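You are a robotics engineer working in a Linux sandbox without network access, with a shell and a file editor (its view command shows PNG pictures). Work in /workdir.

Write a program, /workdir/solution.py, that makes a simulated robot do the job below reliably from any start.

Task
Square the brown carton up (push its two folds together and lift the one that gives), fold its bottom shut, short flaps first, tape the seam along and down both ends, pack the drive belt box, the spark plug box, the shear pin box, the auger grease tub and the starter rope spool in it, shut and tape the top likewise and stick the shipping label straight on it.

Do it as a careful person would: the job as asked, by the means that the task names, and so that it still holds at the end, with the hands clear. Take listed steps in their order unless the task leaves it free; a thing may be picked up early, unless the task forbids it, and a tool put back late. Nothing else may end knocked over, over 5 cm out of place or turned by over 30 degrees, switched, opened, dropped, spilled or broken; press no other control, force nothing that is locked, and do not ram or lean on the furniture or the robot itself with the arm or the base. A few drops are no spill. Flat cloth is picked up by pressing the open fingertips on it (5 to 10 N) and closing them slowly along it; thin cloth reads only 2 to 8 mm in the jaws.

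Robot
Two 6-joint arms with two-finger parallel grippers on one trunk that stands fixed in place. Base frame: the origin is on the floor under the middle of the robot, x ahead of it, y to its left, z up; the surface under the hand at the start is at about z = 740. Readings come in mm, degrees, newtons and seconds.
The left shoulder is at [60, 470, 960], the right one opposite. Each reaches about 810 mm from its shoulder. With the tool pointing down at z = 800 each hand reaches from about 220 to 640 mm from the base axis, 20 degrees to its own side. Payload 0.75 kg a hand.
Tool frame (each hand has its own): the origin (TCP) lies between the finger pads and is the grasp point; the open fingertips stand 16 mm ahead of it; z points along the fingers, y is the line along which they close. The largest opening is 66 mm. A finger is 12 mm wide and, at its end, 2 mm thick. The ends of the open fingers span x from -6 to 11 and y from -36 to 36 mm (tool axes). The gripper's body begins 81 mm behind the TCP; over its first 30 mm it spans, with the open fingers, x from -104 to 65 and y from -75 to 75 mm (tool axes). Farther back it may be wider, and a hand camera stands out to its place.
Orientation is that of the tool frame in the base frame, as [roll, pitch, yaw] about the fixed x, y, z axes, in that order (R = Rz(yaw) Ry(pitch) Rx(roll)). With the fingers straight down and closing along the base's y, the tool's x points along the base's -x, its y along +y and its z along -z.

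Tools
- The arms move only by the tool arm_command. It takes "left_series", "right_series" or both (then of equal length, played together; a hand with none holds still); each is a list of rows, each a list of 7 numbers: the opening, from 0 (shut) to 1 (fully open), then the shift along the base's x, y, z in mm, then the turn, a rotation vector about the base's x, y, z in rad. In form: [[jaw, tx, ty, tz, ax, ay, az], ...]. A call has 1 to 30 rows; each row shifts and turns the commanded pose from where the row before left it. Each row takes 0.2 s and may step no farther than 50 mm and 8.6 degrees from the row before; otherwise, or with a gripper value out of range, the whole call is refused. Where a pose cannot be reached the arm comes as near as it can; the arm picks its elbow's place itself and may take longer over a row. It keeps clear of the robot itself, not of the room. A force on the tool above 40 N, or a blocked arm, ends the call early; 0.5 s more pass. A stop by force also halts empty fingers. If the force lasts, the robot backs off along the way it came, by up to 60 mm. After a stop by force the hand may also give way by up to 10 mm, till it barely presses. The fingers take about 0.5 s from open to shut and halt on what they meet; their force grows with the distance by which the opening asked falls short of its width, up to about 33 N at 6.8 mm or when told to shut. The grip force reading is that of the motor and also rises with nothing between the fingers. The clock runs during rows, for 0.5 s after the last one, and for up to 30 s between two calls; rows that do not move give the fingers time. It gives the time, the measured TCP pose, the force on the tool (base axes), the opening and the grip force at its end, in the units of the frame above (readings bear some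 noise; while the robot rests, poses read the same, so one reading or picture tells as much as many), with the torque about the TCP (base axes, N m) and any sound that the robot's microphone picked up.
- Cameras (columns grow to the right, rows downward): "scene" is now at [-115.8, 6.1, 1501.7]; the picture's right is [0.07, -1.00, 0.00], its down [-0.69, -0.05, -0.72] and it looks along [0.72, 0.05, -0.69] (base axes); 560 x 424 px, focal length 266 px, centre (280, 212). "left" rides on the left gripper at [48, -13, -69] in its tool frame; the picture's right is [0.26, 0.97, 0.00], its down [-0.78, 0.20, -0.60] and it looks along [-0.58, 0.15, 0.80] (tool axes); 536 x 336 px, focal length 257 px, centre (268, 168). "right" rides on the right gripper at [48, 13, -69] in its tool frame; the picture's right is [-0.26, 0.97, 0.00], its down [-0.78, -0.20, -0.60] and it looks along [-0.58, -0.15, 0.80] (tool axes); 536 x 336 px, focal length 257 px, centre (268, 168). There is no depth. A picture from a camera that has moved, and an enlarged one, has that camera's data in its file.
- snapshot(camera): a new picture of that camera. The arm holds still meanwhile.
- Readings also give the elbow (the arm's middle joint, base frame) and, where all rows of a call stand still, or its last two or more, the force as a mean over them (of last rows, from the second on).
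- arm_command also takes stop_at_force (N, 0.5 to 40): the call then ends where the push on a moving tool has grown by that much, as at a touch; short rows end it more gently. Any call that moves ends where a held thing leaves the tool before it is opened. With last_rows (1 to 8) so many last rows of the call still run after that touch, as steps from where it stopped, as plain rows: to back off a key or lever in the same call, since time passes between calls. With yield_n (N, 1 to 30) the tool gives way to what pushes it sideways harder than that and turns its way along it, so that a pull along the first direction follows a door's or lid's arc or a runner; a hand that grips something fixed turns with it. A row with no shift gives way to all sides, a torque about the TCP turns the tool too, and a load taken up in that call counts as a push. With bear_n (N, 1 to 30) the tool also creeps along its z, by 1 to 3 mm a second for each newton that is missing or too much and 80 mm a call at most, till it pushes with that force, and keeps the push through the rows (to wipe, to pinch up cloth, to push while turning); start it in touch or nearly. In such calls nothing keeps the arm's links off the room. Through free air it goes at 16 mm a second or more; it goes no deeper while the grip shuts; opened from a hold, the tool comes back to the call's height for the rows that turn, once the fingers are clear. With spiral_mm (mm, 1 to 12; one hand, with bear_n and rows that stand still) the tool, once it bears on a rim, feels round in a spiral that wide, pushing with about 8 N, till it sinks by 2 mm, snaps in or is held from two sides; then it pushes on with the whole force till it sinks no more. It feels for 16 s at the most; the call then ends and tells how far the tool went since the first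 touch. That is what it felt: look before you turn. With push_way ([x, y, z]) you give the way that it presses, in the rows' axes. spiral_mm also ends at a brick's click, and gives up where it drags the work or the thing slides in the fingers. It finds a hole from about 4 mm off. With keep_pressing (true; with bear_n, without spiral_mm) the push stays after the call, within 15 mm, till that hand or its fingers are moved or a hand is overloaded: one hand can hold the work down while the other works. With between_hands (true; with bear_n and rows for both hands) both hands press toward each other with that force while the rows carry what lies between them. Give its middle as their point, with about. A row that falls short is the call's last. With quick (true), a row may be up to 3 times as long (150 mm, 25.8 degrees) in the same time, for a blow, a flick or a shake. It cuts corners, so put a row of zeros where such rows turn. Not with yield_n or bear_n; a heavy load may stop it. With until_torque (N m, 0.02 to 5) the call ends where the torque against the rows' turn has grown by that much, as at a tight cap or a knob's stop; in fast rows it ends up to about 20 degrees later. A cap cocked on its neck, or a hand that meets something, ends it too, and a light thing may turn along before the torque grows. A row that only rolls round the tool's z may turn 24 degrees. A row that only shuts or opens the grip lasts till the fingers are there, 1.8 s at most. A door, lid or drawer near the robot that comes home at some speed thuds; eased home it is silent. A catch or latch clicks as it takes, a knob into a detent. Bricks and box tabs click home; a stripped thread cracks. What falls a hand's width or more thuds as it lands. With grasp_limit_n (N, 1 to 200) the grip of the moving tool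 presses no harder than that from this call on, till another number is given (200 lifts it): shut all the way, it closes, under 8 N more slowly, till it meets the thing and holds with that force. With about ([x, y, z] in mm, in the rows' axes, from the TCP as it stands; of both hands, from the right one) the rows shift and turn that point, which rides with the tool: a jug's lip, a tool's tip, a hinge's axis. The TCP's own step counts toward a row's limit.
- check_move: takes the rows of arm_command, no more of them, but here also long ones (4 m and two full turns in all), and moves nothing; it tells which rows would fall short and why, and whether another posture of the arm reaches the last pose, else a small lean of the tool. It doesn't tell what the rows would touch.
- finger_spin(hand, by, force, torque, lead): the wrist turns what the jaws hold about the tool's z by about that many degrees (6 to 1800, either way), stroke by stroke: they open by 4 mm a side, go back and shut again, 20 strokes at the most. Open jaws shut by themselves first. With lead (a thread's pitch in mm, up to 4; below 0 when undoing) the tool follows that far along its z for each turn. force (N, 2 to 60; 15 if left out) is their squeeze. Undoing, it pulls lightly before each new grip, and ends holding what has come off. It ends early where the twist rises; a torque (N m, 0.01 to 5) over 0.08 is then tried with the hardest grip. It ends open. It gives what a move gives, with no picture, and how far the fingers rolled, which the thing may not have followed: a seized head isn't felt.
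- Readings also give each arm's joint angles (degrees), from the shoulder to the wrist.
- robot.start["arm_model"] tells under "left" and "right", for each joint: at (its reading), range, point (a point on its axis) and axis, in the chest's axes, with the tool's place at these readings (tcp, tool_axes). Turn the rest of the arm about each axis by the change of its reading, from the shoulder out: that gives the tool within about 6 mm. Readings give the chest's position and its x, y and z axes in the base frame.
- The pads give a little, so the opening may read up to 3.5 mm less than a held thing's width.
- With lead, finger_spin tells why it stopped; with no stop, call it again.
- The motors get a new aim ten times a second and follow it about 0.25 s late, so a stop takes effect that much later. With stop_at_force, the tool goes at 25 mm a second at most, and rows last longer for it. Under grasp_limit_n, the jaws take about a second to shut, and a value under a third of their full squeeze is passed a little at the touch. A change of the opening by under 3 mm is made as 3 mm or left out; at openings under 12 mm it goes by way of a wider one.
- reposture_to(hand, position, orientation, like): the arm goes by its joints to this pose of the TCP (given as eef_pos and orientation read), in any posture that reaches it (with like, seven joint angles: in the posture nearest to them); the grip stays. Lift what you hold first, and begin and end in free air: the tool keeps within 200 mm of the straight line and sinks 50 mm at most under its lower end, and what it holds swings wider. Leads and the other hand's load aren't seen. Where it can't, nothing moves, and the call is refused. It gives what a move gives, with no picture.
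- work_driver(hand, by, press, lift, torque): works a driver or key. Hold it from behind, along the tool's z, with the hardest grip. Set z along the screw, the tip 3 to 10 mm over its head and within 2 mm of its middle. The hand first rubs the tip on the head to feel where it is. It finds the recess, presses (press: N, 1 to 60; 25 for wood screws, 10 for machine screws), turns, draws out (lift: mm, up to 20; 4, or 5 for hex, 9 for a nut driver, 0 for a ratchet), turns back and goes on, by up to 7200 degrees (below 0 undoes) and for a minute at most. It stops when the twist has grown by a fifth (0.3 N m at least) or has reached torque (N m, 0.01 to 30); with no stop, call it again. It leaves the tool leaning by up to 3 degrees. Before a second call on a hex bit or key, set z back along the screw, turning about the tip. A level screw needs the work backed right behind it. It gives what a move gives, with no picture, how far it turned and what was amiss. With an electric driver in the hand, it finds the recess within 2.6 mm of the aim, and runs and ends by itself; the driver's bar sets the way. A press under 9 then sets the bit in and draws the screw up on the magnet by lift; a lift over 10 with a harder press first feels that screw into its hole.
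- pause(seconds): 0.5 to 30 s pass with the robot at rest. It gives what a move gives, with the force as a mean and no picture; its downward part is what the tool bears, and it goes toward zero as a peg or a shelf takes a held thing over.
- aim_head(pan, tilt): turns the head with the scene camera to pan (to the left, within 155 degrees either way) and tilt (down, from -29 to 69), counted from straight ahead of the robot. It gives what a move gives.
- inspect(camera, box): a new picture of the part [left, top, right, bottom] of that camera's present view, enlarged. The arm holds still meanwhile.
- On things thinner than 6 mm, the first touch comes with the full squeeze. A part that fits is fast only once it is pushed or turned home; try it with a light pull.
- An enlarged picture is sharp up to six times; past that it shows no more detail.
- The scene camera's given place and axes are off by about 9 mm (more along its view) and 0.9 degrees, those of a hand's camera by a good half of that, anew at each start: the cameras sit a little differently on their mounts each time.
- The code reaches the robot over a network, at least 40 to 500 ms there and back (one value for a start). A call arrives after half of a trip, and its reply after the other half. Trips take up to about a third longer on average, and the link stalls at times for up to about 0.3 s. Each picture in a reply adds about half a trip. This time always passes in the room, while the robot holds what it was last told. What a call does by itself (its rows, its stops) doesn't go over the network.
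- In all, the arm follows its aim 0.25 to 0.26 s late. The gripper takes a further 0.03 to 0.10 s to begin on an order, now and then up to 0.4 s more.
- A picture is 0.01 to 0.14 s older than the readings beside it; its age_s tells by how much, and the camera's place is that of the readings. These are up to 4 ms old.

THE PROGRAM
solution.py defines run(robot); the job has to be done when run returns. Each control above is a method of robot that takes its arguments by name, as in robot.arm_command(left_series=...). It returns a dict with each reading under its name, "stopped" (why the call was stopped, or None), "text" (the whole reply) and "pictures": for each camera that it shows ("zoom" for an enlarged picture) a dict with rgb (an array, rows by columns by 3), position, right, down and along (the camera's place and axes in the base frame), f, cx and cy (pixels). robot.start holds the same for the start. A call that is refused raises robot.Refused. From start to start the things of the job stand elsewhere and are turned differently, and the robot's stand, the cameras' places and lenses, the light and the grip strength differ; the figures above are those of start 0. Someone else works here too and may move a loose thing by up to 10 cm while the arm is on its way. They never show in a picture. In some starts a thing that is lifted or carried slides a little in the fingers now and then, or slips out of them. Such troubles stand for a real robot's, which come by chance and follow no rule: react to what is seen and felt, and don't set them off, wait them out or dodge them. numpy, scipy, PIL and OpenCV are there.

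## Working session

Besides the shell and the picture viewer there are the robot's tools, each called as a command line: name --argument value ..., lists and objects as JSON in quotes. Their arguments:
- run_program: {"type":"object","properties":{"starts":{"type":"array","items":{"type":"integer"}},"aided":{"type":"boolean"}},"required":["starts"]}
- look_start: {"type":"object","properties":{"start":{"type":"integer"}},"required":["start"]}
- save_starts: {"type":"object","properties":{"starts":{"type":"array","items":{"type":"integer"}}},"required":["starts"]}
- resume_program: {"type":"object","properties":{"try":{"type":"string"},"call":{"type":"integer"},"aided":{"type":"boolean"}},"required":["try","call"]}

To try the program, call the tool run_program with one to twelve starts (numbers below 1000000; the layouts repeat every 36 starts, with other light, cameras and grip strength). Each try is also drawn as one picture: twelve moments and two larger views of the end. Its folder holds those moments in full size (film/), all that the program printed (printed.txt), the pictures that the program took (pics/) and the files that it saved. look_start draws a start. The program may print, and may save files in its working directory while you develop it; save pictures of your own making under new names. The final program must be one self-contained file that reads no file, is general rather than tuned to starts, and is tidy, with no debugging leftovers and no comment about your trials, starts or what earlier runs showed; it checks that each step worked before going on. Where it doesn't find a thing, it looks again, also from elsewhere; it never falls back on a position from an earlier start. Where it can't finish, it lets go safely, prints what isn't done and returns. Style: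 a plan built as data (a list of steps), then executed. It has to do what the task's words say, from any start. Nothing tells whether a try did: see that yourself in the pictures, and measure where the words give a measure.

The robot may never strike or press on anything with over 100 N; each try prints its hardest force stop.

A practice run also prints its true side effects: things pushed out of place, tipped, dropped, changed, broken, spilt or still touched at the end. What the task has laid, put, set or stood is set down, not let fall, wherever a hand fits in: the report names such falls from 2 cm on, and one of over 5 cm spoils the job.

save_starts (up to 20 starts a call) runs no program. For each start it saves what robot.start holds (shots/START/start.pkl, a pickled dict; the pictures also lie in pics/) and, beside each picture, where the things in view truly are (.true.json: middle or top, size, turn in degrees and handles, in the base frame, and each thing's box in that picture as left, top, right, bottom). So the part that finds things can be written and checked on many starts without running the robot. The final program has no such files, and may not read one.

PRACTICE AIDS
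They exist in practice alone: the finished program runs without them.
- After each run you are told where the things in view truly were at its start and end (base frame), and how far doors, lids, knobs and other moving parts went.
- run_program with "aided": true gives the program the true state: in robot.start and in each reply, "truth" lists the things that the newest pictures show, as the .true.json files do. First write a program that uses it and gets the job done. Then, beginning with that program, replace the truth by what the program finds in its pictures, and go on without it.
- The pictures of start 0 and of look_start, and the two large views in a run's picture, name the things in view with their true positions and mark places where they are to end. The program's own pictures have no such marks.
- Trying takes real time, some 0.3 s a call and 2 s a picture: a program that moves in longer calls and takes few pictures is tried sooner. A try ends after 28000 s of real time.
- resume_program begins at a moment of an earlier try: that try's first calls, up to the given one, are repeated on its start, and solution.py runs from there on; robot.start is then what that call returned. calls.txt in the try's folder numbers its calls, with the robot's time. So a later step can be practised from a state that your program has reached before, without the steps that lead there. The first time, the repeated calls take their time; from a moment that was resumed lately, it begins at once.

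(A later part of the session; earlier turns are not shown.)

```bash
cd /workdir; sed -n 341,700p s2/g_job.py; cat s2/h_plan.py
```

```text
        start = Pose(carton.middle, carton.rim.R)
        u, _, out = start.R.T
        crease = carton.flap(3, carton.flaps[3])
        options = []
        for slant, half_turn in itertools.product((35, 25, 45), (180, 0)):
            grip = tip_pose(crease @ (56 * Z), axes(-out * cos(slant) + u * sin(slant), Z))
            bent = grip.turned(u, 10, crease.p).turned(u, 10)
            goal = level(*FOLDING_PLACE[:2], ON_FLAPS - WALL / 2, FOLDING_PLACE[2] + half_turn)
            swing = wrap(goal.yaw - start.yaw)
            stations = [Pose([*(start.p + share * (goal.p - start.p))[:2], TABLE + z], turn(Z, part * swing) @ turn(u, tilt) @ start.R)
                        for tilt, part, z, share in ((20, 0, 125, 0), (45, 0.1, 170, 0), (70, 0.45, 185, 0.4), (90, 1, 170, 1))]
            carried = [station @ start.inv() @ grip for station in (*stations, goal)]
            options += both_rolls(0.2 * abs(slant - 35), [bent.backed(45).shifted(40 * Z), bent.backed(45), bent, *carried, carried[-1].backed(50)])
        path = self.approach_to(self.carton, [{'right': options}], 56, touched=[])['right']
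        rig.move({'right': path[1]})
        rig.settle({'right': path[1]})
        rig.move({'right': path[2]}, step=15)
        rig.grip({'right': 0})
        if not 0.8 < rig.width('right') < 8:
            rig.grip({'right': 56})
            raise Stuck('the jaws have missed the flap')
        rig.move({'right': path[3:-2]}, step=20)
        rig.move({'right': path[-2]}, step=10, push={'right': -3 * Z})
        rig.grip({'right': 40})
        rig.move({'right': path[-1]})
        self.stand_back_and_look(carton.at(level(*FOLDING_PLACE[:2], ON_FLAPS, FOLDING_PLACE[2])))

    def slide_to(self, place, _within):
        goal = level(*place[:2], self.carton.rim.p[2], place[2])
        if np.abs(self.carton.flaps[list(SHORT_SIDES)]).max() < 20:
            self.lead_by_flap(goal)
        else:
            self.push_by_corners(goal)

    def lead_by_flap(self, goal):
        """One hand pinches a standing short flap and leads the carton over the bench."""
        rig, carton = self.rig, self.carton
        variants = []
        for hand, side, share in itertools.product(HANDS, SHORT_SIDES, (1, 0.5)):
            flaps = [carton.at(carton.rim.toward(goal, t)).flap(side, carton.flaps[side]) for t in np.linspace(0, share, 7)]
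            options = []
            for lean in (0, -20, 20):
                path = [flap @ tip_pose(45 * Z, axes(leaning(X, lean), Y)) for flap in flaps]
                options += both_rolls(30 * (1 - share) + 0.2 * abs(lean), [path[0].shifted(60 * Z), *path, path[-1].shifted(60 * Z)])
            variants.append({hand: options})
        (hand, path), = self.approach_to(carton, variants, 50).items()
        rig.move({hand: path[1]}, step=15)
        rig.grip({hand: 0})
        rig.move({hand: path[2:-1]}, step=15)
        rig.settle({hand: path[-2]})
        rig.grip({hand: 30})
        rig.move({hand: path[-1]})
        self.stand_back_and_look(carton.at(path[-2] @ path[1].inv() @ carton.rim))

    def push_by_corners(self, goal):
        """Both hands take two opposite corners between their fingers; with the gun in the right, the left pushes one alone."""
        carton, alone = self.carton, self.holds_gun()
        depth = 65 if carton.rim.p[2] > UPRIGHT + 30 else 45
        shift, spin = goal.p - carton.rim.p, np.radians(wrap(goal.yaw - carton.rim.yaw))
        variants = []
        for share, corner in itertools.product((1, 0.6), grid((-1, 1), (-1, 1))):
            steps = [carton.at(carton.rim.toward(goal, t)) for t in np.linspace(0, share, 5)]
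            lever = steps[2].rim.R @ vec(*(HALF * corner), 0)
            wobble = alone * abs(np.cross(lever, shift)[2] - 105 ** 2 * spin) / (length(shift) + 1)
            if lever @ (shift if alone else -Y) > 0 or wobble > 70:
                continue
            variants.append({hand: [option for lean in (45, 33, 22, 58) for option in both_rolls(
                25 * (1 - share) + 0.1 * abs(lean - 45) + 0.3 * wobble,
                [on_corner(carton, own, depth - 50, 55, lean), on_corner(carton, own, depth, 25, lean),
                 *(on_corner(step, own, depth, 0, lean) for step in steps),
                 on_corner(steps[-1], own, depth, 25, lean), on_corner(steps[-1], own, depth - 50, 55, lean)])]
                for hand, own in zip(HANDS, [corner] if alone else [corner, -corner])})
        paths = self.approach_to(carton, variants, OPENING, touched=[])
        self.move_through(paths, 1, step=20)
        self.rig.settle({hand: path[1] for hand, path in paths.items()})
        self.move_through(paths, slice(2, -2), step=10)
        self.move_through(paths, slice(-2, None), step=20)
        self.stand_back_and_look(carton.at(paths['left'][-3] @ paths['left'][2].inv() @ carton.rim))

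    def is_upright(self):
        return self.carton.stands and self.carton.rim.p[2] < UPRIGHT + 15

    def turn_over(self):
        """Both hands clamp two opposite corners and roll the carton about the diagonal between them."""
        rig, carton, depth = self.rig, self.carton, 82
        start = carton.rim @ level(0, 0, -depth, -azimuth(HALF))
        end = level(*TURNING_PLACE[:2], UPRIGHT - WALL + depth + 1, TURNING_PLACE[2])
        top = Pose([*end.p[:2], TABLE + 200], end.R)
        keys = [(start.shifted(70 * Z), 0, 40, 60), (start, 0, 40, 25), (start, 0, 40, 0), (start.shifted(40 * Z), 0, 40, 0), (top, 0, 30, 0)]
        keys += [(top, roll, 0, 0) for roll in range(0, 181, 30)]
        keys += [(end.shifted(40 * Z), 180, -28, 0), (end, 180, -28, 0), (end.shifted(15 * Z), 180, -28, 40), (end.shifted(120 * Z), 180, -28, 70)]
        signs = {'left': 1, 'right': -1}

        def clamp(hand, way, frame, roll, tilt, gap):
            out, tilt = signs[hand] * X, min(tilt, 22) if hand == 'left' else tilt
            grip = tip_pose(signs[hand] * vec(length(HALF) - 31 + gap, 11.7, 0), axes(leaning(-out, 90 - tilt), np.cross(out, Z)))
            return frame @ Pose(0 * Z, turn(X, way * roll)) @ grip

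        variants = [{hand: [(0, [clamp(hand, way, *key) for key in keys])] for hand in HANDS} for way in (1, -1)]
        paths = self.approach_to(self.carton, variants, OPENING, touched=[])
        self.move_through(paths, 1, step=20)
        rig.settle({hand: path[1] for hand, path in paths.items()})
        self.move_through(paths, 2, step=8)

        def carry(i, deeper, **how):
            inward = {hand: -signs[hand] * keys[i][0].R[:, 0] for hand in HANDS}
            rig.move({h: paths[h][i].shifted(deeper * inward[h]) for h in HANDS}, push={h: 12 * inward[h] for h in HANDS}, **how)
            return np.mean([(rig.pose(h).p - paths[h][i].p) @ inward[h] for h in HANDS])

        deeper = 0
        for _ in range(3):
            before, deeper = deeper, carry(2, deeper, rest=3)
            if deeper - before < 1.5:
                break
        if deeper > 16:
            raise Stuck('the hands find no hold on the corners')
        for i in range(3, len(keys) - 2):
            carry(i, deeper, step=14)
        self.move_through(paths, -2, step=8)
        self.move_through(paths, -1)
        turned = carton.at(end @ Pose(0 * Z, turn(X, 180)) @ start.inv() @ carton.rim).from_other_end()
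        self.done -= {'start', 'finish'}
        self.stand_back_and_look(turned.at(level(*turned.rim.p[:2], UPRIGHT, turned.rim.yaw)).facing_left())

    # -------------------------------------------- the flaps

    def reach_for_flaps(self, sides, keys, face, edgewise):
        """Brings each hand to one of two opposite flaps, and gives their paths through the keys that lie ahead of them."""
        carton = self.carton
        carton.shear = 90
        first = face * min(face * carton.flaps[list(sides)])
        keys = [(first - face * 18, 108, keys[0][2]), (first - face * 18, 60, keys[0][2]),
                *itertools.dropwhile(lambda key: face * key[0] < face * first, keys)]
        variant = {hand: [option for sway in (0, -5, 5, -10, 10, -20, 20) for option in both_rolls(
            0.2 * abs(sway), [on_flap(carton, side, key, face, sway, edgewise) for key in keys])[:2 - edgewise]]
            for hand, side in zip(HANDS, sides)}
        return self.approach_to(carton, [variant], 0, carton.panels(without=sides)), [face * key[0] for key in keys]

    def bend_flaps(self, sides, keys, face, edgewise, hold, rest):
        """Leads two flaps through some keys and holds them at the farthest for some seconds, so that their creases set."""
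        paths, angles = self.reach_for_flaps(sides, keys, face, edgewise)
        farthest = np.argmax(angles) + 1
        self.move_through(paths, slice(1, farthest), step=12)
        self.rig.wait(hold)
        self.move_through(paths, slice(farthest, None), step=15)
        self.carton.flaps[list(sides)] = rest
        self.stand_back_and_look(self.carton)

    def long_flaps_are_spread(self):
        return self.carton.flaps[list(LONG_SIDES)].max() < -9

    def spread_long_flaps(self):
        """Makes room between them for the gripper."""
        keys = [(-10, 55, 25), (-25, 52, 25), (-45, 50, 25), (-20, 60, 25), (-10, 110, 25)]
        self.bend_flaps((3, 1), keys, -1, True, 3, -17)

    def short_flaps_are_in(self):
        return self.carton.flaps[list(SHORT_SIDES)].min() > 33

    def fold_short_flaps_in(self):
        """Between the long flaps, still standing, they wedge the walls square."""
        keys = [(0, 60, 15), (30, 58, 15), (60, 58, 15), (90, 52, 15), (100, 47, 15), (60, 55, 22), (15, 105, 22)]
        self.bend_flaps(SHORT_SIDES, keys, 1, False, 1, 50)

    def short_flaps_stay_down(self):
        return self.carton.flaps[list(SHORT_SIDES)].min() > 80

    def crease_short_flaps(self):
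        """Bends them well past level, so that they stay down and the long flaps can pass over their edges."""
        keys = [(0, 60, 15), (35, 58, 15), (70, 55, 15), (100, 55, 15), (120, 55, 8), (135, 55, 3), (149, 55, 0),
                (130, 50, 5), (90, 45, 15), (20, 100, 15)]
        self.bend_flaps(SHORT_SIDES, keys, 1, True, 9, 87)

    def long_flaps_are_folded(self):
        return self.carton.flaps[list(LONG_SIDES)].min() > 41

    def fold_long_flaps(self):
        keys = [(0, 55, 45), (15, 55, 45), (30, 55, 45), (45, 52, 45), (60, 50, 45), (75, 48, 42), (94, 48, 42), (40, 60, 45), (10, 110, 45)]
        self.bend_flaps((3, 1), keys, 1, False, 5, 53)

    # -------------------------------------------- the tape

    def holds_gun(self):
        return self.gun.grip is not None

    def has_left_gun(self):
        return self.gun.grip is None

    @staticmethod
    def drooping(grip, angles):
        """The tool's way while the gun's head rests on the bench and its handle swings in the jaws."""
        return [grip.shifted(190 * (grip.R[:, 0] * (1 - cos(angle)) + Z * sin(angle))) for angle in angles]

    def take_gun(self):
        rig, arm = self.rig, self.rig.arms['right']
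        self.find(self.gun)
        options = []
        for skew in (0, -4, 4, -8, 8, -12, 12, -16, 16):
            grip = (self.gun.pose @ ON_HANDLE).turned(Z, skew)
            options.append((0.5 * abs(skew), [grip.shifted(80 * Z), grip, *self.drooping(grip, (10, 20, 30, 40, 50))]))
        path = self.approach_to(self.gun, [{'right': options}], 50, enough=6)['right']
        rig.move({'right': path[1]}, step=15)
        rig.settle({'right': path[1]}, 1.5)
        rig.grip({'right': 0})
        if not 14 < rig.width('right') < 28:
            rig.grip({'right': 50})
            raise Stuck('the jaws have missed the handle')
        self.gun.pose, self.gun.taken_at, self.gun.grip = None, path[1], GUN_GRIP
        arm.load, arm.held = 4.5, placed(GUN_GRIP.inv(), GUN_BALLS)
        rig.move({'right': [*path[2:], path[-1].shifted(90 * Z)]}, step=20)
        self.park('right')
        self.find_gun_in_hand()

    def put_gun_back(self):
        rig, arm, grip = self.rig, self.rig.arms['right'], self.gun.taken_at
        arc = self.drooping(grip, (55, 40, 30, 20, 10, 0))
        rig.travel({'right': inverse('right', arc[0].shifted(80 * Z), 1)}, self.obstacles())
        rig.move({'right': arc[:4]}, step=15)
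        arm.load = 2.0
        rig.move({'right': arc[4:]}, step=10)
        rig.grip({'right': 50})
        self.gun.pose, self.gun.grip = grip @ ON_HANDLE.inv(), None
        arm.unload()
        rig.move({'right': grip.shifted(110 * Z)})
        self.park('right')
        self.find(self.gun)

    def rolling(self, x, z, lean):
        """The tool's pose for the roller's middle at (x, z) over the seam; the handle leans back by so much."""
        gun = Pose([x, -2, z], np.column_stack([-Z, -X, Y]) @ turn(Z, -lean))
        return self.carton.rim @ gun @ self.gun.grip

    def is_taped(self, part):
        return part in self.done

    def tape(self, part):
        """The left hand holds the carton down while the right rolls on the tape's start or its finish."""
        if not self.holds_gun():
            self.take_gun()
        rig, carton, stroke = self.rig, self.carton, STROKES[part]
        rim, along = carton.rim, carton.rim.R[:, 0]
        if part == 'start':
            holds = [(0.2 * abs(lean - 30), [rim @ tip_pose(vec(45, 0, z), axes(leaning(-X, lean), Y)) for z in (85, 3)])
                     for lean in (30, 20, 40)]
        else:
            holds = [(0.1 * abs(lean - 50), [(rim @ tip_pose(vec(-30, -55, z), axes(leaning(heading(way), lean), heading(way + 90)))).backed(back)
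                                             for z, back in ((45, 50), (20, 0), (4, 0))])
                     for lean in (50, 38, 62) for way in (145, 125, 105, 90)]
        rolls = [(0.5 * abs(more), [self.rolling(x, z, lean + more) for x, z, lean, *_ in stroke]) for more in (0, -4, 4, -8, 8)]
        openings = {'left': OPENING if part == 'start' else 0, 'right': 0}
        choice = rig.choose([{'left': [option for hold in holds for option in both_rolls(*hold)], 'right': rolls}],
                            self.obstacles(carton), carton.panels(without=range(4)), openings, 10)
        hold = self.approach({'left': choice['left']}, openings, carton)['left']
        rig.move({'left': hold[1:]}, step=10)
        rig.press({'left': -20 * Z})
        carton.flaps[:] = 90
        strokes = [pose @ self.gun.grip.inv() for pose in self.approach({'right': choice['right']})['right']]
        self.find_gun_in_hand()
        rips_on_wall = 0
        for gun, (*_, ahead, down) in zip(strokes, stroke):
            rig.sounds = ''
            if ahead or down:
                rig.move({'right': gun @ self.gun.grip}, step=5, push={'right': ahead * along - down * Z}, rest=1)
                rips_on_wall += rig.sounds.count('rip') * (down == 0)
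            else:
                rig.move({'right': gun @ self.gun.grip}, step=12)
        self.park('right')
        rig.move({'left': hold[-2::-1]}, step=15)
        self.stand_back_and_look(carton)
        if not self.tape_lies(part) or part == 'start' and rips_on_wall < 2:
            raise Stuck('the tape has not taken all along')
        self.done.add(part)

    # -------------------------------------------- the label

    def feeder_is_clear(self, *place):
        return length((self.feeder.pose @ (-140 * X) - self.carton.middle)[:2]) > 235 or self.is_at(*place)

    def holds_label(self):
        return self.label_grip is not None

    def take_label(self):
        """Pinches the end that stands out from the feeder, and peels the label off."""
        rig = self.rig
        self.find(self.feeder)
        options = [option for tilt in (20, 27, 14, 34) for skew in (0, -12, 12, -24, 24) for option in both_rolls(
            0.3 * abs(tilt - 20) + 0.3 * abs(skew),
            [self.feeder.pose @ level(-42, 0, 0, skew) @ tip_pose(vec(x, 0, z), axes(leaning(X, 90 - tilt), Z))
             for x, z in ((-43, 50), (-38, 3), (0, 0), (-3, 15), (-18, 110))])]
        path = self.approach_to(self.feeder, [{'right': options}], 24)['right']
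        rig.move({'right': path[1]}, step=15)
        rig.settle({'right': path[1]})
        rig.move({'right': path[2]}, step=8)
        rig.grip({'right': 0})
        rig.move({'right': path[3]}, step=5)
        rig.move({'right': path[4]}, step=10)
        if self.label_waits('right'):
            raise Stuck('the jaws have missed the label')
        self.label_grip = self.feeder.pose.inv() @ path[2]
        rig.arms['right'].held = placed(self.label_grip.inv(), grid([40], (-35, 0, 35), (-55, 0), [8]))

    def label_is_on(self):
        return self.label is not None

    def lay_label(self):
        """Sets the label's hanging end on the top, and lets the rest down after it."""
        rig, arm = self.rig, self.rig.arms['right']

        def hinged(angle, back=0, up=0):
            return self.label_grip.shifted(vec(99 * (1 - cos(angle)) - back, 0, 99 * sin(angle) + up))

        stroke = [hinged(36, up=40), *map(hinged, (36, 25, 14, 4)), hinged(4, up=5), hinged(4, 30, 5), hinged(4, 60, 50)]
        options = [(0, [self.carton.rim @ place @ pose for pose in stroke]) for place in LABEL_PLACES]
        path = self.approach_to(self.carton, [{'right': options}], 0)['right']
        rig.move({'right': path[1:5]}, step=6)
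        arm.unload()
        rig.move({'right': path[5]}, jaws={'right': 12}, rest=4)
        rig.move({'right': path[6]}, step=5)
        rig.move({'right': path[7]}, step=10)
        self.stand_back_and_look(self.carton)
        self.label = self.find_label()

    def label_is_pressed(self):
        return 'label pressed' in self.done

    def press_label(self):
        """Dabs the label down all over, from its middle outward."""
        label, dabs = self.carton.rim @ self.label, (0, 22, 44, -22, -44)
        variants = [{hand: [option for lean in (0, -15, 15, -30, 30) for option in both_rolls(0.2 * abs(lean), [
            label @ tip_pose(vec(x, 0, z), axes(leaning(X, lean), Y)) for x, z in ((0, 50), *((x, 0) for x in dabs), (dabs[-1], 50))])]}
            for hand in HANDS]
        (hand, path), = self.approach_to(self.carton, variants, 44).items()
        for pose in path[1:-1]:
            self.rig.move({hand: pose.shifted(8 * Z)}, step=15)
            self.rig.move({hand: pose}, step=4, push={hand: -9 * Z}, rest=3)
            self.rig.move({hand: pose.shifted(8 * Z)}, step=4)
        self.rig.move({hand: path[-1]})
        self.done.add('label pressed')
        self.stand_back_and_look(self.carton)
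        self.label = self.find_label()


# ---------------------------------------------------------------- the plan

Step = namedtuple('Step', 'title do is_done arguments tries', defaults=((), 3))


def slide(purpose, place, within):
    return Step(f'slide the carton into reach {purpose}', Job.slide_to, Job.is_at, (place, within), 5)


def spread(end):
    return Step(f'spread the long {end} flaps', Job.spread_long_flaps, Job.long_flaps_are_spread)


def shut(end):
    return [Step(f'fold the short {end} flaps down', Job.crease_short_flaps, Job.short_flaps_stay_down),
            Step(f'fold the long {end} flaps', Job.fold_long_flaps, Job.long_flaps_are_folded)]


def tape(end):
    return [slide(f'to start taping its {end}', START_PLACE, 12),
            Step('take the tape gun', Job.take_gun, Job.holds_gun),
            Step(f'tape the {end} from one end', Job.tape, Job.is_taped, ('start',)),
            slide(f'to finish taping its {end}', FINISH_PLACE, 24),
            Step(f'tape the {end} to the other end', Job.tape, Job.is_taped, ('finish',)),
            Step('put the tape gun back', Job.put_gun_back, Job.has_left_gun)]


PLAN = [Step('calibrate the arms and cameras', Job.calibrate, Job.is_calibrated),
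        Step('look over the bench', Job.find_everything, Job.knows_the_bench),
        Step('make room for the carton', Job.put_a_good_aside, Job.goods_are_at_hand, tries=14),
        Step('draw the flat carton into reach', Job.drag_flat_carton, Job.lies_to_hand, tries=6),
        Step('square the carton up', Job.square_up, Job.is_squared),
        Step('stand it bottom up', Job.stand_up, Job.stands),
        slide('to fold its bottom', FOLDING_PLACE, 16),
        Step('fold the short bottom flaps in', Job.fold_short_flaps_in, Job.short_flaps_are_in),
        spread('bottom'),
        *shut('bottom'),
        *tape('bottom'),
        Step('turn the carton over', Job.turn_over, Job.is_upright),
        slide('to pack it', PACKING_PLACE, 14),
        spread('top'),
        *(Step(f'pack the {name}', Job.pack, Job.is_packed, (i,), 4) for i, (name, *_) in enumerate(GOODS)),
        *shut('top'),
        *tape('top'),
        Step('slide the carton clear of the feeder', Job.slide_to, Job.feeder_is_clear, (LABELLING_PLACE, 20)),
        Step('take the label', Job.take_label, Job.holds_label),
        Step('lay the label on the carton', Job.lay_label, Job.label_is_on),
        Step('press the label on', Job.press_label, Job.label_is_pressed)]


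def attempt(title, action, *arguments):
    """Tells whether an action went through without trouble."""
    try:
        action(*arguments)
    except Stuck as trouble:
        print(f'Trouble as I {title}: {trouble}.')
        return False
    return True


def carry_out(job, step):
    """Tries a step until its check holds; tells whether it does."""
    for _ in range(step.tries):
        if step.is_done(job, *step.arguments):
            return True
        if not attempt(step.title, step.do, job, *step.arguments):
            attempt('draw back', job.recover)
    return step.is_done(job, *step.arguments)


def run(robot):
    job = Job(robot)
    for i, step in enumerate(PLAN):
        if not carry_out(job, step):
            attempt('let go', job.let_go)
            print('Not done:', '; '.join(step.title for step in PLAN[i:]))
            return
    print('The carton is packed, taped and labelled.')
```

```bash
cd /workdir; cat s2/z_dev.py; cat pv.py; cat mock2.py
```

```text
# ================================================================ development harness
import pickle, time, base64, zlib, traceback
np.set_printoptions(precision=1, suppress=True, linewidth=220)
def log(*a):
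    with open('log.txt', 'a') as f: _print(*a, file=f)
def I(v): return ' '.join('%d' % round(x) for x in v)
def freeze(o):
    if isinstance(o, (list, tuple)): return type(o)(freeze(v) for v in o)
    if isinstance(o, dict): return {k: freeze(v) for k, v in o.items()}
    if hasattr(o, '__dict__') and type(o).__name__ in globals(): return {'__class': type(o).__name__, **freeze(o.__dict__)}
    return o
def thaw(o):
    if isinstance(o, (list, tuple)): return type(o)(thaw(v) for v in o)
    if isinstance(o, dict):
        d = {k: thaw(v) for k, v in o.items() if k != '__class'}
        if '__class' not in o: return d
        x = object.__new__(globals()[o['__class']]); x.__dict__.update(d); return x
    return o
SIDE_NAMES = ('left', 'front', 'right', 'back')
def true_carton(V, old=None):
    """V: name -> truth entry"""
    V = {k[13:]: t for k, t in V.items() if k.startswith('brown carton')}
    t = V['left wall']['now'] if 'left wall' in V else V['right wall']['now'] if 'right wall' in V else 180 - V['back wall']['now'] if 'back wall' in V else None
    if t is None: return None
    C = Carton(Pose(0 * Z), t, [np.nan] * 4, [np.nan] * 4); a, b = [], []
    for s, n in enumerate(SIDE_NAMES):
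        k = '' if n == 'front' else n + ' wall'
        if k in V: a.append(C.wall(s) @ (-WALL / 2 * Z)); b.append(V[k]['centre'])
        for far, e in ((False, 'bottom'), (True, 'top')):
            f = V.get(f'{n} {e} flap')
            if f:
                (C.far_flaps if far else C.flaps)[s] = f['now']; F = C.flap(s, f['now'], far)
                a += [F.p, F @ (38 * Z), F @ (50 * X), F @ (-50 * X)]; b += [f['pivot'], f['centre'], vec(*f['pivot']) + 50 * unit(f['axis']), vec(*f['pivot']) - 50 * unit(f['axis'])]
    if len(a) < 4: return None
    a, b = np.array(a), np.array(b, float)
    R = Rotation.align_vectors(b - b.mean(0), a - a.mean(0))[0].as_matrix(); C.rim = Pose(b.mean(0) - R @ a.mean(0), R)
    if R[2, 2] < -0.8: C = C.from_other_end()
    if C.stands: C = C.facing_left()
    return C
def true_gun(g, s0=None):
    c, h = vec(*g['centre']), vec(*g['handles'][0])
    if s0 is None:
        R = turn(Z, g['yaw']); return Pose(c + R @ vec(141.5, -50.5, 0), R)
    d = unit(c - h); w = unit(np.cross(d, s0)); t = np.cross(w, d)
    R = np.column_stack([d, t, w]) @ turn(Z, -np.degrees(np.arctan2(17.4, 93)))
    return Pose(c + R @ vec(141.5, -50.5, 0), R)
def show_carton(C):
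    if C is None: return 'none'
    return f"{I(C.rim.p if C.stands else C.middle)} m{C.rim.yaw:.0f} t{C.shear:.0f} up{C.rim.R[2,2]:.2f} fl {C.flaps.round()} far {C.far_flaps.round()}"
class DevRig(Rig):
    def __init__(s, robot):
        Rig0.__init__(s, robot); s.n = OPT.get('call0', 0); s.T = {}; s.hist = []; s.shown = None; s.now = {}; s.tag = ''
    def call(s, name, **kw):
        r = Rig0.call(s, name, **kw); s.n += 1
        s.now = {t['name']: t for t in r.get('truth', [])}; s.T.update(s.now)
        s.hist.append((s.n, name, s.tag, {k: v for k, v in r.items() if k not in ('pictures', 'arm_model', 'text')}))
        if r.get('stopped') or 'out of reach' in r['text']: log('   !!', r['text'].split('\n')[0][:250], r.get('stopped'))
        return r
    def drive(s, tracks, push):
        heard = len(s.sounds)
        try: Rig0.drive(s, tracks, push)
        finally:
            o = f"  #{s.n}"
            for h, t in tracks.items():
                m = s.tip(h); o += f" |{h[0]} {I(m)} e {I(m - forward(h, t[-1]) @ (TIP * Z))} F {I(s.reply[h + '_contact_force'])} w{s.width(h):.0f}"
            if 'MOCK' not in globals():
                try: w = show_carton(true_carton(s.now))
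                except Exception: w = '?'
                if w != s.shown: o += ' || ' + w
                s.shown = w
            log(o, s.sounds[heard:])
Rig0, Rig = Rig, DevRig
class DevCameras(Cameras):
    taken = []
    def zoom(s, *a):
        v = Cameras0.zoom(s, *a); s.keep('scene', v); return v
    def whole(s):
        v = Cameras0.whole(s); s.keep('whole', v); return v
    def from_hand(s, h):
        v = Cameras0.from_hand(s, h); s.keep(h, v); return v
    def keep(s, cam, v):
        if 'MOCK' not in globals():
            s.taken.append(dict(cam=cam, n=s.rig.n, f=v.f, middle=v.middle, place=(v.place.p, v.place.R), given=(v.given.p, v.given.R), png=cv2.imencode('.png', v.rgb)[1], truth=s.rig.now))
Cameras0, Cameras = Cameras, DevCameras
def beliefs(job): return freeze({k: v for k, v in job.__dict__.items() if k not in ('rig', 'cameras')})
LOOKS = []
def recorded(method):
    def wrapper(s, *a):
        s.cameras.taken.clear(); t0 = time.process_time()
        args = [('good', s.goods.index(x)) if isinstance(x, Good) else [s.goods.index(g) for g in x] if isinstance(x, list) else ('thing', type(x).__name__) if isinstance(x, (Carton, Gun, Feeder)) else x for x in a]
        rec = dict(kind=method.__name__, args=args, tag=s.rig.tag, before=beliefs(s), arms=freeze(s.rig.arms), reply={k: v for k, v in s.rig.reply.items() if k not in ('pictures', 'arm_model', 'text', 'truth')})
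        try:
            rec['result'] = result = method(s, *a); return result
        finally:
            rec.update(views=list(s.cameras.taken), after=beliefs(s), T=dict(s.rig.T))
            if 'MOCK' not in globals():
                with open('looks.pkl', 'ab') as f: pickle.dump(rec, f)
    wrapper.__name__ = method.__name__
    return wrapper
class TrueJob(Job):
    def read_good(s, good):
        t = s.rig.now.get(good.name)
        if t:
            if t['tilt'] > 10: log('   tilted', t)
            good.pose = level(*t['centre'], t['yaw'])
        return t
    @recorded
    def find_everything(s):
        s.cameras.whole(); s.cameras.tiles(); s.cameras.zoom(vec(700, 30, 850), 260); s.rig.now = T = s.rig.T
        for good in s.goods: s.read_good(good)
        C = true_carton(T); s.carton = Carton.lying(C.middle, C.rim.yaw)
        s.gun = Gun(true_gun(T['red tape gun'])); g = T['shipping label']; s.feeder = Feeder(level(*g['centre'], g['yaw'] + 90))
        if 'leaflet' in T: g = T['leaflet']; s.leaflet = Leaflet(level(*g['centre'][:2], TABLE, g['yaw'] + 90) @ Pose(-96 * X))
        log('   carton', show_carton(s.carton), 'leaflet', s.leaflet and I(s.leaflet.pose.p), 'gun', I(s.gun.pose.p), 'label', I(s.feeder.pose.p), [I([*g.pose.p[:2], g.pose.yaw]) for g in s.goods])
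    @recorded
    def find_goods(s, goods):
        for good in goods:
            if 'MOCK' in globals(): good.packed = s.carton.holds(good.pose.p); continue
            if len(goods) == 1 and good.pose: s.cameras.zoom(good.pose.p, 110)
            else: s.rig.call('snapshot', camera='scene') if good is goods[0] else 0
            was = good.pose
            if not s.read_good(good):
                s.cameras.whole()
                if not s.read_good(good): log('   not seen', good.name)
            good.packed = bool(good.pose and s.carton.holds(good.pose.p))
            if was and length(was.p - good.pose.p) > 3: log('   good', good.name, I(was.p), '->', I(good.pose.p), 'yaw %d' % wrap(good.pose.yaw - was.yaw, 180))
    def read_carton(s):
        C = true_carton(s.rig.now)
        if C is None: log('   carton not seen'); return s.carton
        log('   carton', show_carton(C), '   expected', show_carton(s.carton)[:22])
        for a, b in ((C.flaps, s.carton.flaps), (C.far_flaps, s.carton.far_flaps)): a[np.isnan(a)] = b[np.isnan(a)]
        if C.stands: C.rim = level(*C.rim.p[:2], ON_FLAPS if C.rim.p[2] > 880 else UPRIGHT, C.rim.yaw)
        return C
    @recorded
    def find_carton(s):
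        s.cameras.zoom(s.carton.middle, 180)
        if 'MOCK' not in globals(): s.carton = s.read_carton()
    @recorded
    def has_moved(s, thing, hand):
        if 'MOCK' in globals(): return False
        if thing is s.carton:
            s.cameras.zoom(s.carton.middle, 180); C = true_carton(s.rig.now)
            moved = C is not None and length((C.middle - s.carton.middle)[:2]) > 6
        else:
            s.cameras.from_hand(hand); now = s.rig.now
            s.cameras.zoom(thing.pose @ (-130 * X * (thing is s.gun)), 110 + 60 * (thing is s.gun)); now = {**now, **s.rig.now}
            t = now.get(thing.name if isinstance(thing, Good) else 'red tape gun' if thing is s.gun else 'shipping label')
            moved = t is not None and length((true_gun(t).p if thing is s.gun else vec(*t['centre'])) - thing.pose.p) > 5
        if moved: log('   MOVED', type(thing).__name__)
        return moved
    @recorded
    def find_gun(s):
        s.cameras.zoom(s.gun.pose @ (-140 * X), 170)
        if 'red tape gun' in s.rig.now and 'MOCK' not in globals():
            g = s.rig.now['red tape gun']; s.gun.pose = true_gun(g); log('   gun', g['centre'], g['yaw'], g['tilt'])
    @recorded
    def find_gun_in_hand(s):
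        if 'MOCK' in globals(): return
        s.cameras.from_hand('right'); P = s.rig.pose('right'); s.cameras.zoom(P @ s.gun.grip.inv() @ (-120 * X), 170)
        s.gun.grip = true_gun(s.rig.T['red tape gun'], -P.R[:, 1]).inv() @ P
        s.rig.arms['right'].held = placed(s.gun.grip.inv(), GUN_BALLS)
        log('   grip', s.gun.grip.p, 'droop %.0f' % np.degrees(np.arcsin(s.gun.grip.R[0, 2])))
    @recorded
    def find_tape(s, part):
        s.cameras.zoom(s.carton.rim.p, 130); s.done.add(part)
    @recorded
    def find_feeder(s):
        s.cameras.zoom(s.feeder.pose.p, 110)
        g = s.rig.now.get('shipping label')
        if g: s.feeder = Feeder(level(*g['centre'], g['yaw'] + 90))
    @recorded
    def label_is_in_hand(s):
        s.cameras.from_hand('right'); s.cameras.zoom(s.feeder.pose.p + 40 * Z, 130); log('   label', s.rig.T.get('shipping label')); return True
    @recorded
    def find_label(s):
        s.cameras.zoom(s.carton.rim.p, 130); g = s.rig.now.get('shipping label')
        if 'MOCK' in globals(): s.label = LABEL_PLACES[0][1]; return
        s.label = s.carton.rim.inv() @ level(*g['centre'], g['yaw'] + 90); log('   label', s.label.p, '%.1f' % s.label.yaw, g['tilt'], g['foot_top_z'])
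def run(robot):
    job = TrueJob(robot) if OPT.get('aided', True) else DevJob(robot); first = 0; states = {}; t0 = time.time()
    if 'STATES' in globals():
        S = pickle.loads(zlib.decompress(base64.b64decode(STATES))); t = min(S, key=lambda t: abs(t - robot.start['clock']))
        first, job.rig.n, b, arms, job.cameras.scene_error, job.rig.T, scene = S[t]; job.__dict__.update(thaw(b)); job.rig.arms = thaw(arms); log('resumed', t, robot.start['clock'])
        first = [p.title for p in PLAN].index(first[0], max(0, first[1] - 4)); states = {k: v for k, v in S.items() if k < t}
        job.cameras.scene = thaw(scene); job.cameras.scene.rgb = np.zeros((424, 560, 3), np.uint8)
    try:
        for i, step in list(enumerate(PLAN))[first:]:
            if step.title == OPT.get('until'):
                if 'experiment' in globals(): experiment(job)
                break
            job.rig.tag = step.title; log(f"== {i} {step.title} #{job.rig.n} t{job.rig.reply['clock']:.0f} real {time.time() - t0:.0f}")
            scene = job.cameras.scene and {k: v for k, v in freeze(job.cameras.scene).items() if k != 'rgb'}
            states[job.rig.reply['clock']] = ((step.title, i), job.rig.n, beliefs(job), freeze(job.rig.arms), job.cameras.scene_error, dict(job.rig.T), scene)
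            if not carry_out(job, step): print('NOT DONE', step.title); log('NOT DONE'); break
        else: print('ALL DONE')
    except Exception:
        e = traceback.format_exc(); log(e); print('CRASH in', job.rig.tag, e[-300:])
    finally:
        pickle.dump(states, open('states.pkl', 'wb')); pickle.dump(job.rig.hist, open('hist.pkl', 'wb')); log(f"end #{job.rig.n} t{job.rig.reply['clock']:.0f} real {time.time() - t0:.0f}")
_print = print
def print(*a): _print(*a); log('PRINT', *a)
# helpers to replay recorded looks
import sys,subprocess,os
os.environ['OMP_NUM_THREADS']='1'
subprocess.run('O=/tmp/dev.py ./mk.sh "dict()"',shell=True,cwd='/workdir')
sys.path.insert(0,'/tmp')
import dev
from dev import *
from lk import *
print=dev._print
def view(v):
    w=object.__new__(View); w.rgb=img(v); w.f=v['f']; w.middle=v['middle']; w.place=Pose(*v['place']); w.given=Pose(*v['given']); return w
def draw(im,w,pts,col=(255,0,0),closed=True):
    cv2.polylines(im,[np.round(w.pixels(pts)*8).astype(np.int32)],closed,col,1,cv2.LINE_AA,3)
def dots(im,px,col):
    for p in px: cv2.circle(im,tuple(np.round(p*8).astype(int)),8,col,-1,cv2.LINE_AA,3)
def _wood(w):
    px=w.pixels(CHART[::8,::8][MID_BENCH[::8,::8]]); px=px[w.holds(px)]
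    if len(px)<100: return None
    c=sample(w.rgb,px[None])[0]; t=tones(c)
    ok=(c.max(-1)<252)&(t[:,2]>0.12)&(t[:,2]<0.5)&(t[:,1]<0.3)&(t[:,1]>-0.05)
    if ok.sum()<100: return None
    ok&=t[:,0]>np.percentile(t[ok,0],85)-0.2
    return np.median(t[ok],0)
_view=view
def load(*prefixes):
    L=[r for p in prefixes for r in looks(p)]
    try: W=pickle.load(open('/tmp/woods.pkl','rb'))
    except OSError: W={}
    D={}
    for r in L:
        for v in r['views']:
            k=v['key']=(r['run'].split('_')[1],v['cam'].replace('whole','scene'))
            if k not in W and (k[1]!='scene' or r['kind']=='find_everything'):
                x=_wood(_view(v))
                if x is not None: D.setdefault(k,[]).append(x)
    W.update({k:np.median(v,0) for k,v in D.items()}); pickle.dump(W,open('/tmp/woods.pkl','wb'))
    for r in L:
        for v in r['views']: v.setdefault('wood',W.get(v['key'],vec(5.15,0.1,0.23)))
    return L
def view(v):
    w=_view(v); w.wood=np.float32(v["wood"]); w.known={}; return w
"""kinematic dry run: python3 mock2.py starts..."""
import sys,pickle,os,time,subprocess
import numpy as np
from lay import layout
os.environ['O']='/tmp/mock_%d.py'%os.getpid(); subprocess.run(['./mk.sh',os.environ.get('OPT','dict()')]); src=open(os.environ['O']).read()
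g={'MOCK':True,'__name__':'sol'}; exec(compile(src,os.environ['O'],'exec'),g); globals().update({k:v for k,v in g.items() if k[0]!='_' and k not in('print','time')})
g['COMPLIANCE'][:]=0; g['FRICTION'][:]=0; g['SAG'][:]=0; g['FRICTION_GROWTH'][:]=0
g['PLAN'][:]=[p._replace(tries=p.tries if p.tries>5 else 2 if p.tries==5 else 1) for p in g['PLAN']]
import warnings; warnings.simplefilter('ignore')
def cal(s):
    for q in SURVEY_POSTURES: s.rig.travel(dict(zip(HANDS,np.array(q,float))),UNSEEN)
    s.rig.travel(dict.fromkeys(HANDS,HOME),UNSEEN); s.whole()
g['Cameras0'].calibrate=cal
def full_layout(k):
    T=layout(k); rng=np.random.default_rng(k)
    if os.path.exists(f'/workdir/truth/{k}.pkl'): return pickle.load(open(f'/workdir/truth/{k}.pkl','rb'))
    t=T['brown carton inside']; y=np.radians(t['yaw']); c=vec(t['top'][0]-45*np.sin(y),t['top'][1]+45*np.cos(y),0)
    C=Carton.lying(c-75*heading(t['yaw']+180),t['yaw']+180)
    T={n:t for n,t in T.items() if 'carton' not in n}
    T['brown carton left wall']=dict(name='brown carton left wall',centre=C.wall(0)@(-50.5*Z),now=2)
    for s,n in enumerate(SIDE_NAMES):
        F=C.flap(s,0); T[f'brown carton {n} bottom flap']=dict(name=f'brown carton {n} bottom flap',now=0,pivot=F.p,centre=F@(38*Z),axis=F.R[:,0])
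    if 'red tape gun' not in T:
        L=vec(*T['shipping label']['centre']); y=min(-430,L[1]-150) if L[0]<620 else -440
        T['red tape gun']=dict(name='red tape gun',centre=[375,y,769],yaw=rng.uniform(-6,10),handles=[[0,0,0]])
    T.setdefault('leaflet',dict(name='leaflet',centre=[765,30,873],yaw=-90))
    for n,size,*_ in GOODS: T.setdefault(n,dict(name=n,centre=[300,540,740+size[2]/2],yaw=0,tilt=0))
    return T
class Robot:
    class Refused(Exception): pass
    def __init__(s,k):
        s.start=pickle.load(open(f'/workdir/shots/{k}/start.pkl','rb')); s.T=list(full_layout(k).values())
        s.q={h:np.delete(s.start[h+'_joint angles'],2) for h in HANDS}; s.w={h:66 for h in HANDS}; s.t=0
        s.pics=s.start['pictures']; s.start.update(s.reply())
    def reply(s,**k):
        r=dict(clock=s.t,text='',stopped=None,truth=s.T,pictures={})
        f=sys._getframe(); want=0
        while f:
            n=f.f_code.co_name
            if n=='transfer': want=f.f_locals['good'].size[1]-2
            if n=='take_gun': want=20
            if n=='stand_up': want=2
            f=f.f_back
        for h in HANDS:
            P=forward(h,s.q[h])
            r.update({h+'_eef_pos':list(P.p),h+'_orientation':list(Rotation.from_matrix(P.R).as_euler('xyz',degrees=True)),h+'_joint angles':list(np.insert(s.q[h],2,0)),h+'_contact_force':[0,0,0],h+'_width':max(want,s.w[h]),h+'_finger_force':0})
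        r.update(k); return r
    def arm_command(s,**k):
        hs=[h for h in HANDS if h+'_series' in k]; n=len(k[hs[0]+'_series']); assert 0<n<=30
        for h in hs:
            P=forward(h,s.q[h])
            for r in k[h+'_series']:
                assert np.linalg.norm(r[1:4])<=50 and np.linalg.norm(r[4:])<=.1501
                P=Pose(P.p+r[1:4],from_rotvec(r[4:])@P.R); s.q[h]=s.q[h]+wrap(inverse(h,P,np.sign(s.q[h][4]))-s.q[h]); s.w[h]=66*r[0]
        s.t+=.8+.2*n; return s.reply()
    def reposture_to(s,hand,position,orientation,like):
        s.q[hand]=np.delete(like,2); s.t+=3; return s.reply()
    def pause(s,seconds): s.t+=seconds; return s.reply()
    def snapshot(s,camera): return s.reply(pictures={camera:s.pics[camera]})
    def inspect(s,camera,box): return s.reply(pictures={'zoom':s.pics[camera]})
    def aim_head(s,**k): return s.reply()
def why(rig,hand,options,blocks,touched=(),opening=66):
    best=None
    for cost,path in options:
        for bend in (1,-1):
            track=follow(hand,subdivide({hand:path},30,12)[hand],bend); f,b=rig.balls(hand,track,opening)
            sl=np.minimum(track-JOINT_LOW,JOINT_HIGH-track); i,j=np.unravel_index(sl.argmin(),sl.shape)
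            parts={f'q{j}@{i}/{len(track)}':sl.min()-1,'sing':(bend*track[:,4]).min()-12,'fing':clearance(f,blocks).min(),'bench':clearance(b,[BENCH]).min(),'body':clearance(b,blocks).min(),'touched':clearance(b,list(touched)).min(),'shoulder':clearance(b[:,:-8],[SHOULDERS[hand]]).min()}
            k=min(parts,key=parts.get)
            if k in('fing','body','touched') and (best is None or parts[k]>best[0]):
                bl=list(touched) if k=='touched' else blocks; B=f if k=='fing' else b
                D=np.array([x.distance(B[...,:3])-B[...,3] for x in bl]); a,i,j=np.unravel_index(D.argmin(),D.shape)
                parts[k+f' block[{I(bl[a].pose.p)}] step {i}/{len(track)} ball {j}/{B.shape[1]} [{I(B[i,j])}]']=parts.pop(k); k=min(parts,key=parts.get)
            if best is None or parts[k]>best[0]: best=round(float(parts[k]),1),k,cost,bend
    return best
choose=g['Rig0'].choose
def noted(s,*a,**k):
    try: c=choose(s,*a,**k)
    except Stuck:
        log('   why',sorted([[why(s,h,o,a[1],a[2],a[3][h])[:2] for h,o in v.items()] for v in a[0]],key=lambda r:-min(r)[0])[:3])
        raise
    log('   choice',{h:(round(w.margin),round(w.score),I(w.postures[0])) for h,w in c.items()}); return c
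g['Rig0'].choose=noted
if __name__=='__main__':
  for k in sys.argv[1:]:
    os.chdir('/workdir'); r=Robot(int(k)); os.makedirs(f'/tmp/mock/{k}',exist_ok=True); os.chdir(f'/tmp/mock/{k}'); open('log.txt','w').close(); t=time.time()
    print('--',k,flush=True); g['run'](r); print('   sim',round(r.t),'real',round(time.time()-t),flush=True)
```

```bash
cd /workdir; cat lk.py; cat rs.py; cat lg.sh; cat /tmp/cr.py; cat t_goods.py | head -60; ls runs | tail -30; ls truth | head -50
```

```text
import pickle,glob,cv2,numpy as np
def looks(prefix):
    out=[]
    for d in sorted(glob.glob('/workdir/runs/'+prefix+'*')):
        try: f=open(d+'/looks.pkl','rb')
        except OSError: continue
        while True:
            try: r=pickle.load(f)
            except EOFError: break
            r['run']=d.split('/')[-1]; out.append(r)
    return out
def img(v): return cv2.imdecode(v['png'],1)
def sheet(ims,out,cols=3,scale=1,titles=None):
    h=max(i.shape[0] for i in ims); w=max(i.shape[1] for i in ims); rows=(len(ims)+cols-1)//cols
    W=np.zeros((rows*h,cols*w,3),np.uint8)
    for k,i in enumerate(ims):
        i=np.ascontiguousarray(i.copy())
        if titles: cv2.putText(i,str(titles[k]),(3,14),0,0.5,(0,0,0),3); cv2.putText(i,str(titles[k]),(3,14),0,0.5,(255,255,0),1)
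        W[k//cols*h:k//cols*h+i.shape[0],k%cols*w:k%cols*w+i.shape[1]]=i
    if scale!=1: W=cv2.resize(W,None,fx=scale,fy=scale,interpolation=cv2.INTER_AREA)
    cv2.imwrite(out,W[...,::-1])
# rs.py run-prefix : resume points (call numbers) of a run
import pickle,sys,glob
d=glob.glob('runs/'+sys.argv[1]+'*')[0]
S=pickle.load(open(d+'/states.pkl','rb'))
C=[l.split() for l in open(d+'/calls.txt') if l[0].isdigit()]
for t,v in S.items():
    c=[int(x[0]) for x in C if abs(float(x[1])-t)<0.06]
    print(d,round(t,1),v[0],'#',v[1],'call',c[-1:] )
#!/bin/bash
# lg.sh run from to
cut -c1-215 runs/$1*/log.txt | sed -n "/$2/,/${3:-ZZZ}/p" | sed 's/ far .*\]//; s/ far .*//; s/up1.00 //; s/nan/-/g; s/\. / /g; s/  */ /g; s/expected.*//'
from pv import *
O=[o for i in (0,1) for o in pickle.load(open(f'/tmp/cf{i}.pkl','rb'))]
off={r:np.median([o['d'][:3] for o in O if o['run']==r],0) for r in {o['run'] for o in O}}
print(off)
for o in O: o['d'][:3]-=off[o['run']]
np.set_printoptions(precision=1)
for t in dict.fromkeys(o['tag'] for o in O):
    D=np.array([o['d'] for o in O if o['tag']==t]); q=[o['q'] for o in O if o['tag']==t]
    print(f'{t[-28:]:28}',len(D),'med',np.median(D,0),'max',np.abs(D).max(0),'q %.2f %.2f'%(min(q),max(q)))
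bad=sorted(O,key=lambda o:-np.max(np.abs(o['d'])/[3,3,1.5,3,8,8,8,8]))[:9]
sheet([o['im'] for o in bad],'/tmp/a.png',3,1,[o['run'][4:]+' '+I(o['d']) for o in bad])
from pv import *
import time
L=load('077','079','082')
from collections import defaultdict
E=defaultdict(list); bad=[]; t0=time.time(); n=0; A=defaultdict(list); ex={}
for r in L:
    if r['kind'] not in ('find_everything','find_goods','has_moved'): continue
    if r['kind']=='has_moved' and r['args'][0][0]!='good': continue
    B=thaw(r['after']); blocks=[b for k in ('gun','feeder','leaflet') if B[k] for b in B[k].blocks()]
    for v in r['views']:
        if v['cam']=='whole': continue
        w=view(v)
        for i,g in enumerate(GOODS):
            good=Good(*g); t=r['T'].get(good.name)
            if r['kind']!='find_everything' and i not in (r['args'][0] if r['kind']=='find_goods' else [r['args'][0][1]]): continue
            if B['carton'].holds(t['centre']): continue
            z=t['centre'][2]; z=TABLE+good.size[2]/2 if abs(z-TABLE-good.size[2]/2)<3 else z
            q,P=search(w,good.parts,z,[0] if good.is_round else range(0,180,15),blocks); n+=1
            inview=w.holds(w.pixels(vec(*t['centre'])),10)
            e=np.r_[(P.p-t['centre'])[:2],0 if good.is_round else wrap(P.yaw-t['yaw'],180)] if P else np.full(3,999)
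            kind='hand' if v['cam']!='scene' else r['kind']
            if length(e[:2])<15:
                E[i,kind].append((r['run'],[q,*e]))
                if q>0.5 and i<3 and kind!='hand': A[r['run']].append(e)
                if kind in('find_goods','hand'): ex[i,kind]=(w,good,P,f'{q:.2f}')
            if (length(e[:2])>12 and q>0.25) or (inview and q<0.45): 
                bad.append((w,good,P,f"{r['run'][4:]} {i} q{q:.2f} {e.round()}"))
np.set_printoptions(precision=2)
A={k:np.mean(v,0) for k,v in A.items()}
for k in sorted(E):
    a=np.array([vec(*x)-[0,*A[run]] for run,x in E[k]]); m=a[:,0]>0.3; print(k,len(a),m.sum(),'q',np.percentile(a[:,0],[10,50,90]),'mean',a[m,1:].mean(0),'sd',a[m,1:].std(0),'max',np.abs(a[m,1:]).max(0))
print(len(bad),n,(time.time()-t0)/n)
ims=[]; pass
for w,good,P,_ in bad[:20]:
    im=w.rgb.copy()
    if P:
        for pts,_ in good.parts: cv2.polylines(im,[np.int32(w.outline(P@pts))],True,(255,0,255),1)
    ims.append(im)
if ims: sheet(ims,"/tmp/a.png",6,0.57,[b[3] for b in bad])
068_start22
069_start22
070_start22
071_start22
072_start22
073_start22
074_start22
075_start22
076_start17
076_start22
076_start3
076_start34
077_start22
078_start0
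078_start1
078_start2
078_start3
078_start4
078_start5
079_start12
079_start18
079_start22
079_start3
080_start22
081_start12
082_start12
082_start22
082_start30
082_start5
083_start12
0.pkl
1.pkl
2.pkl
3.pkl
4.pkl
5.pkl
```

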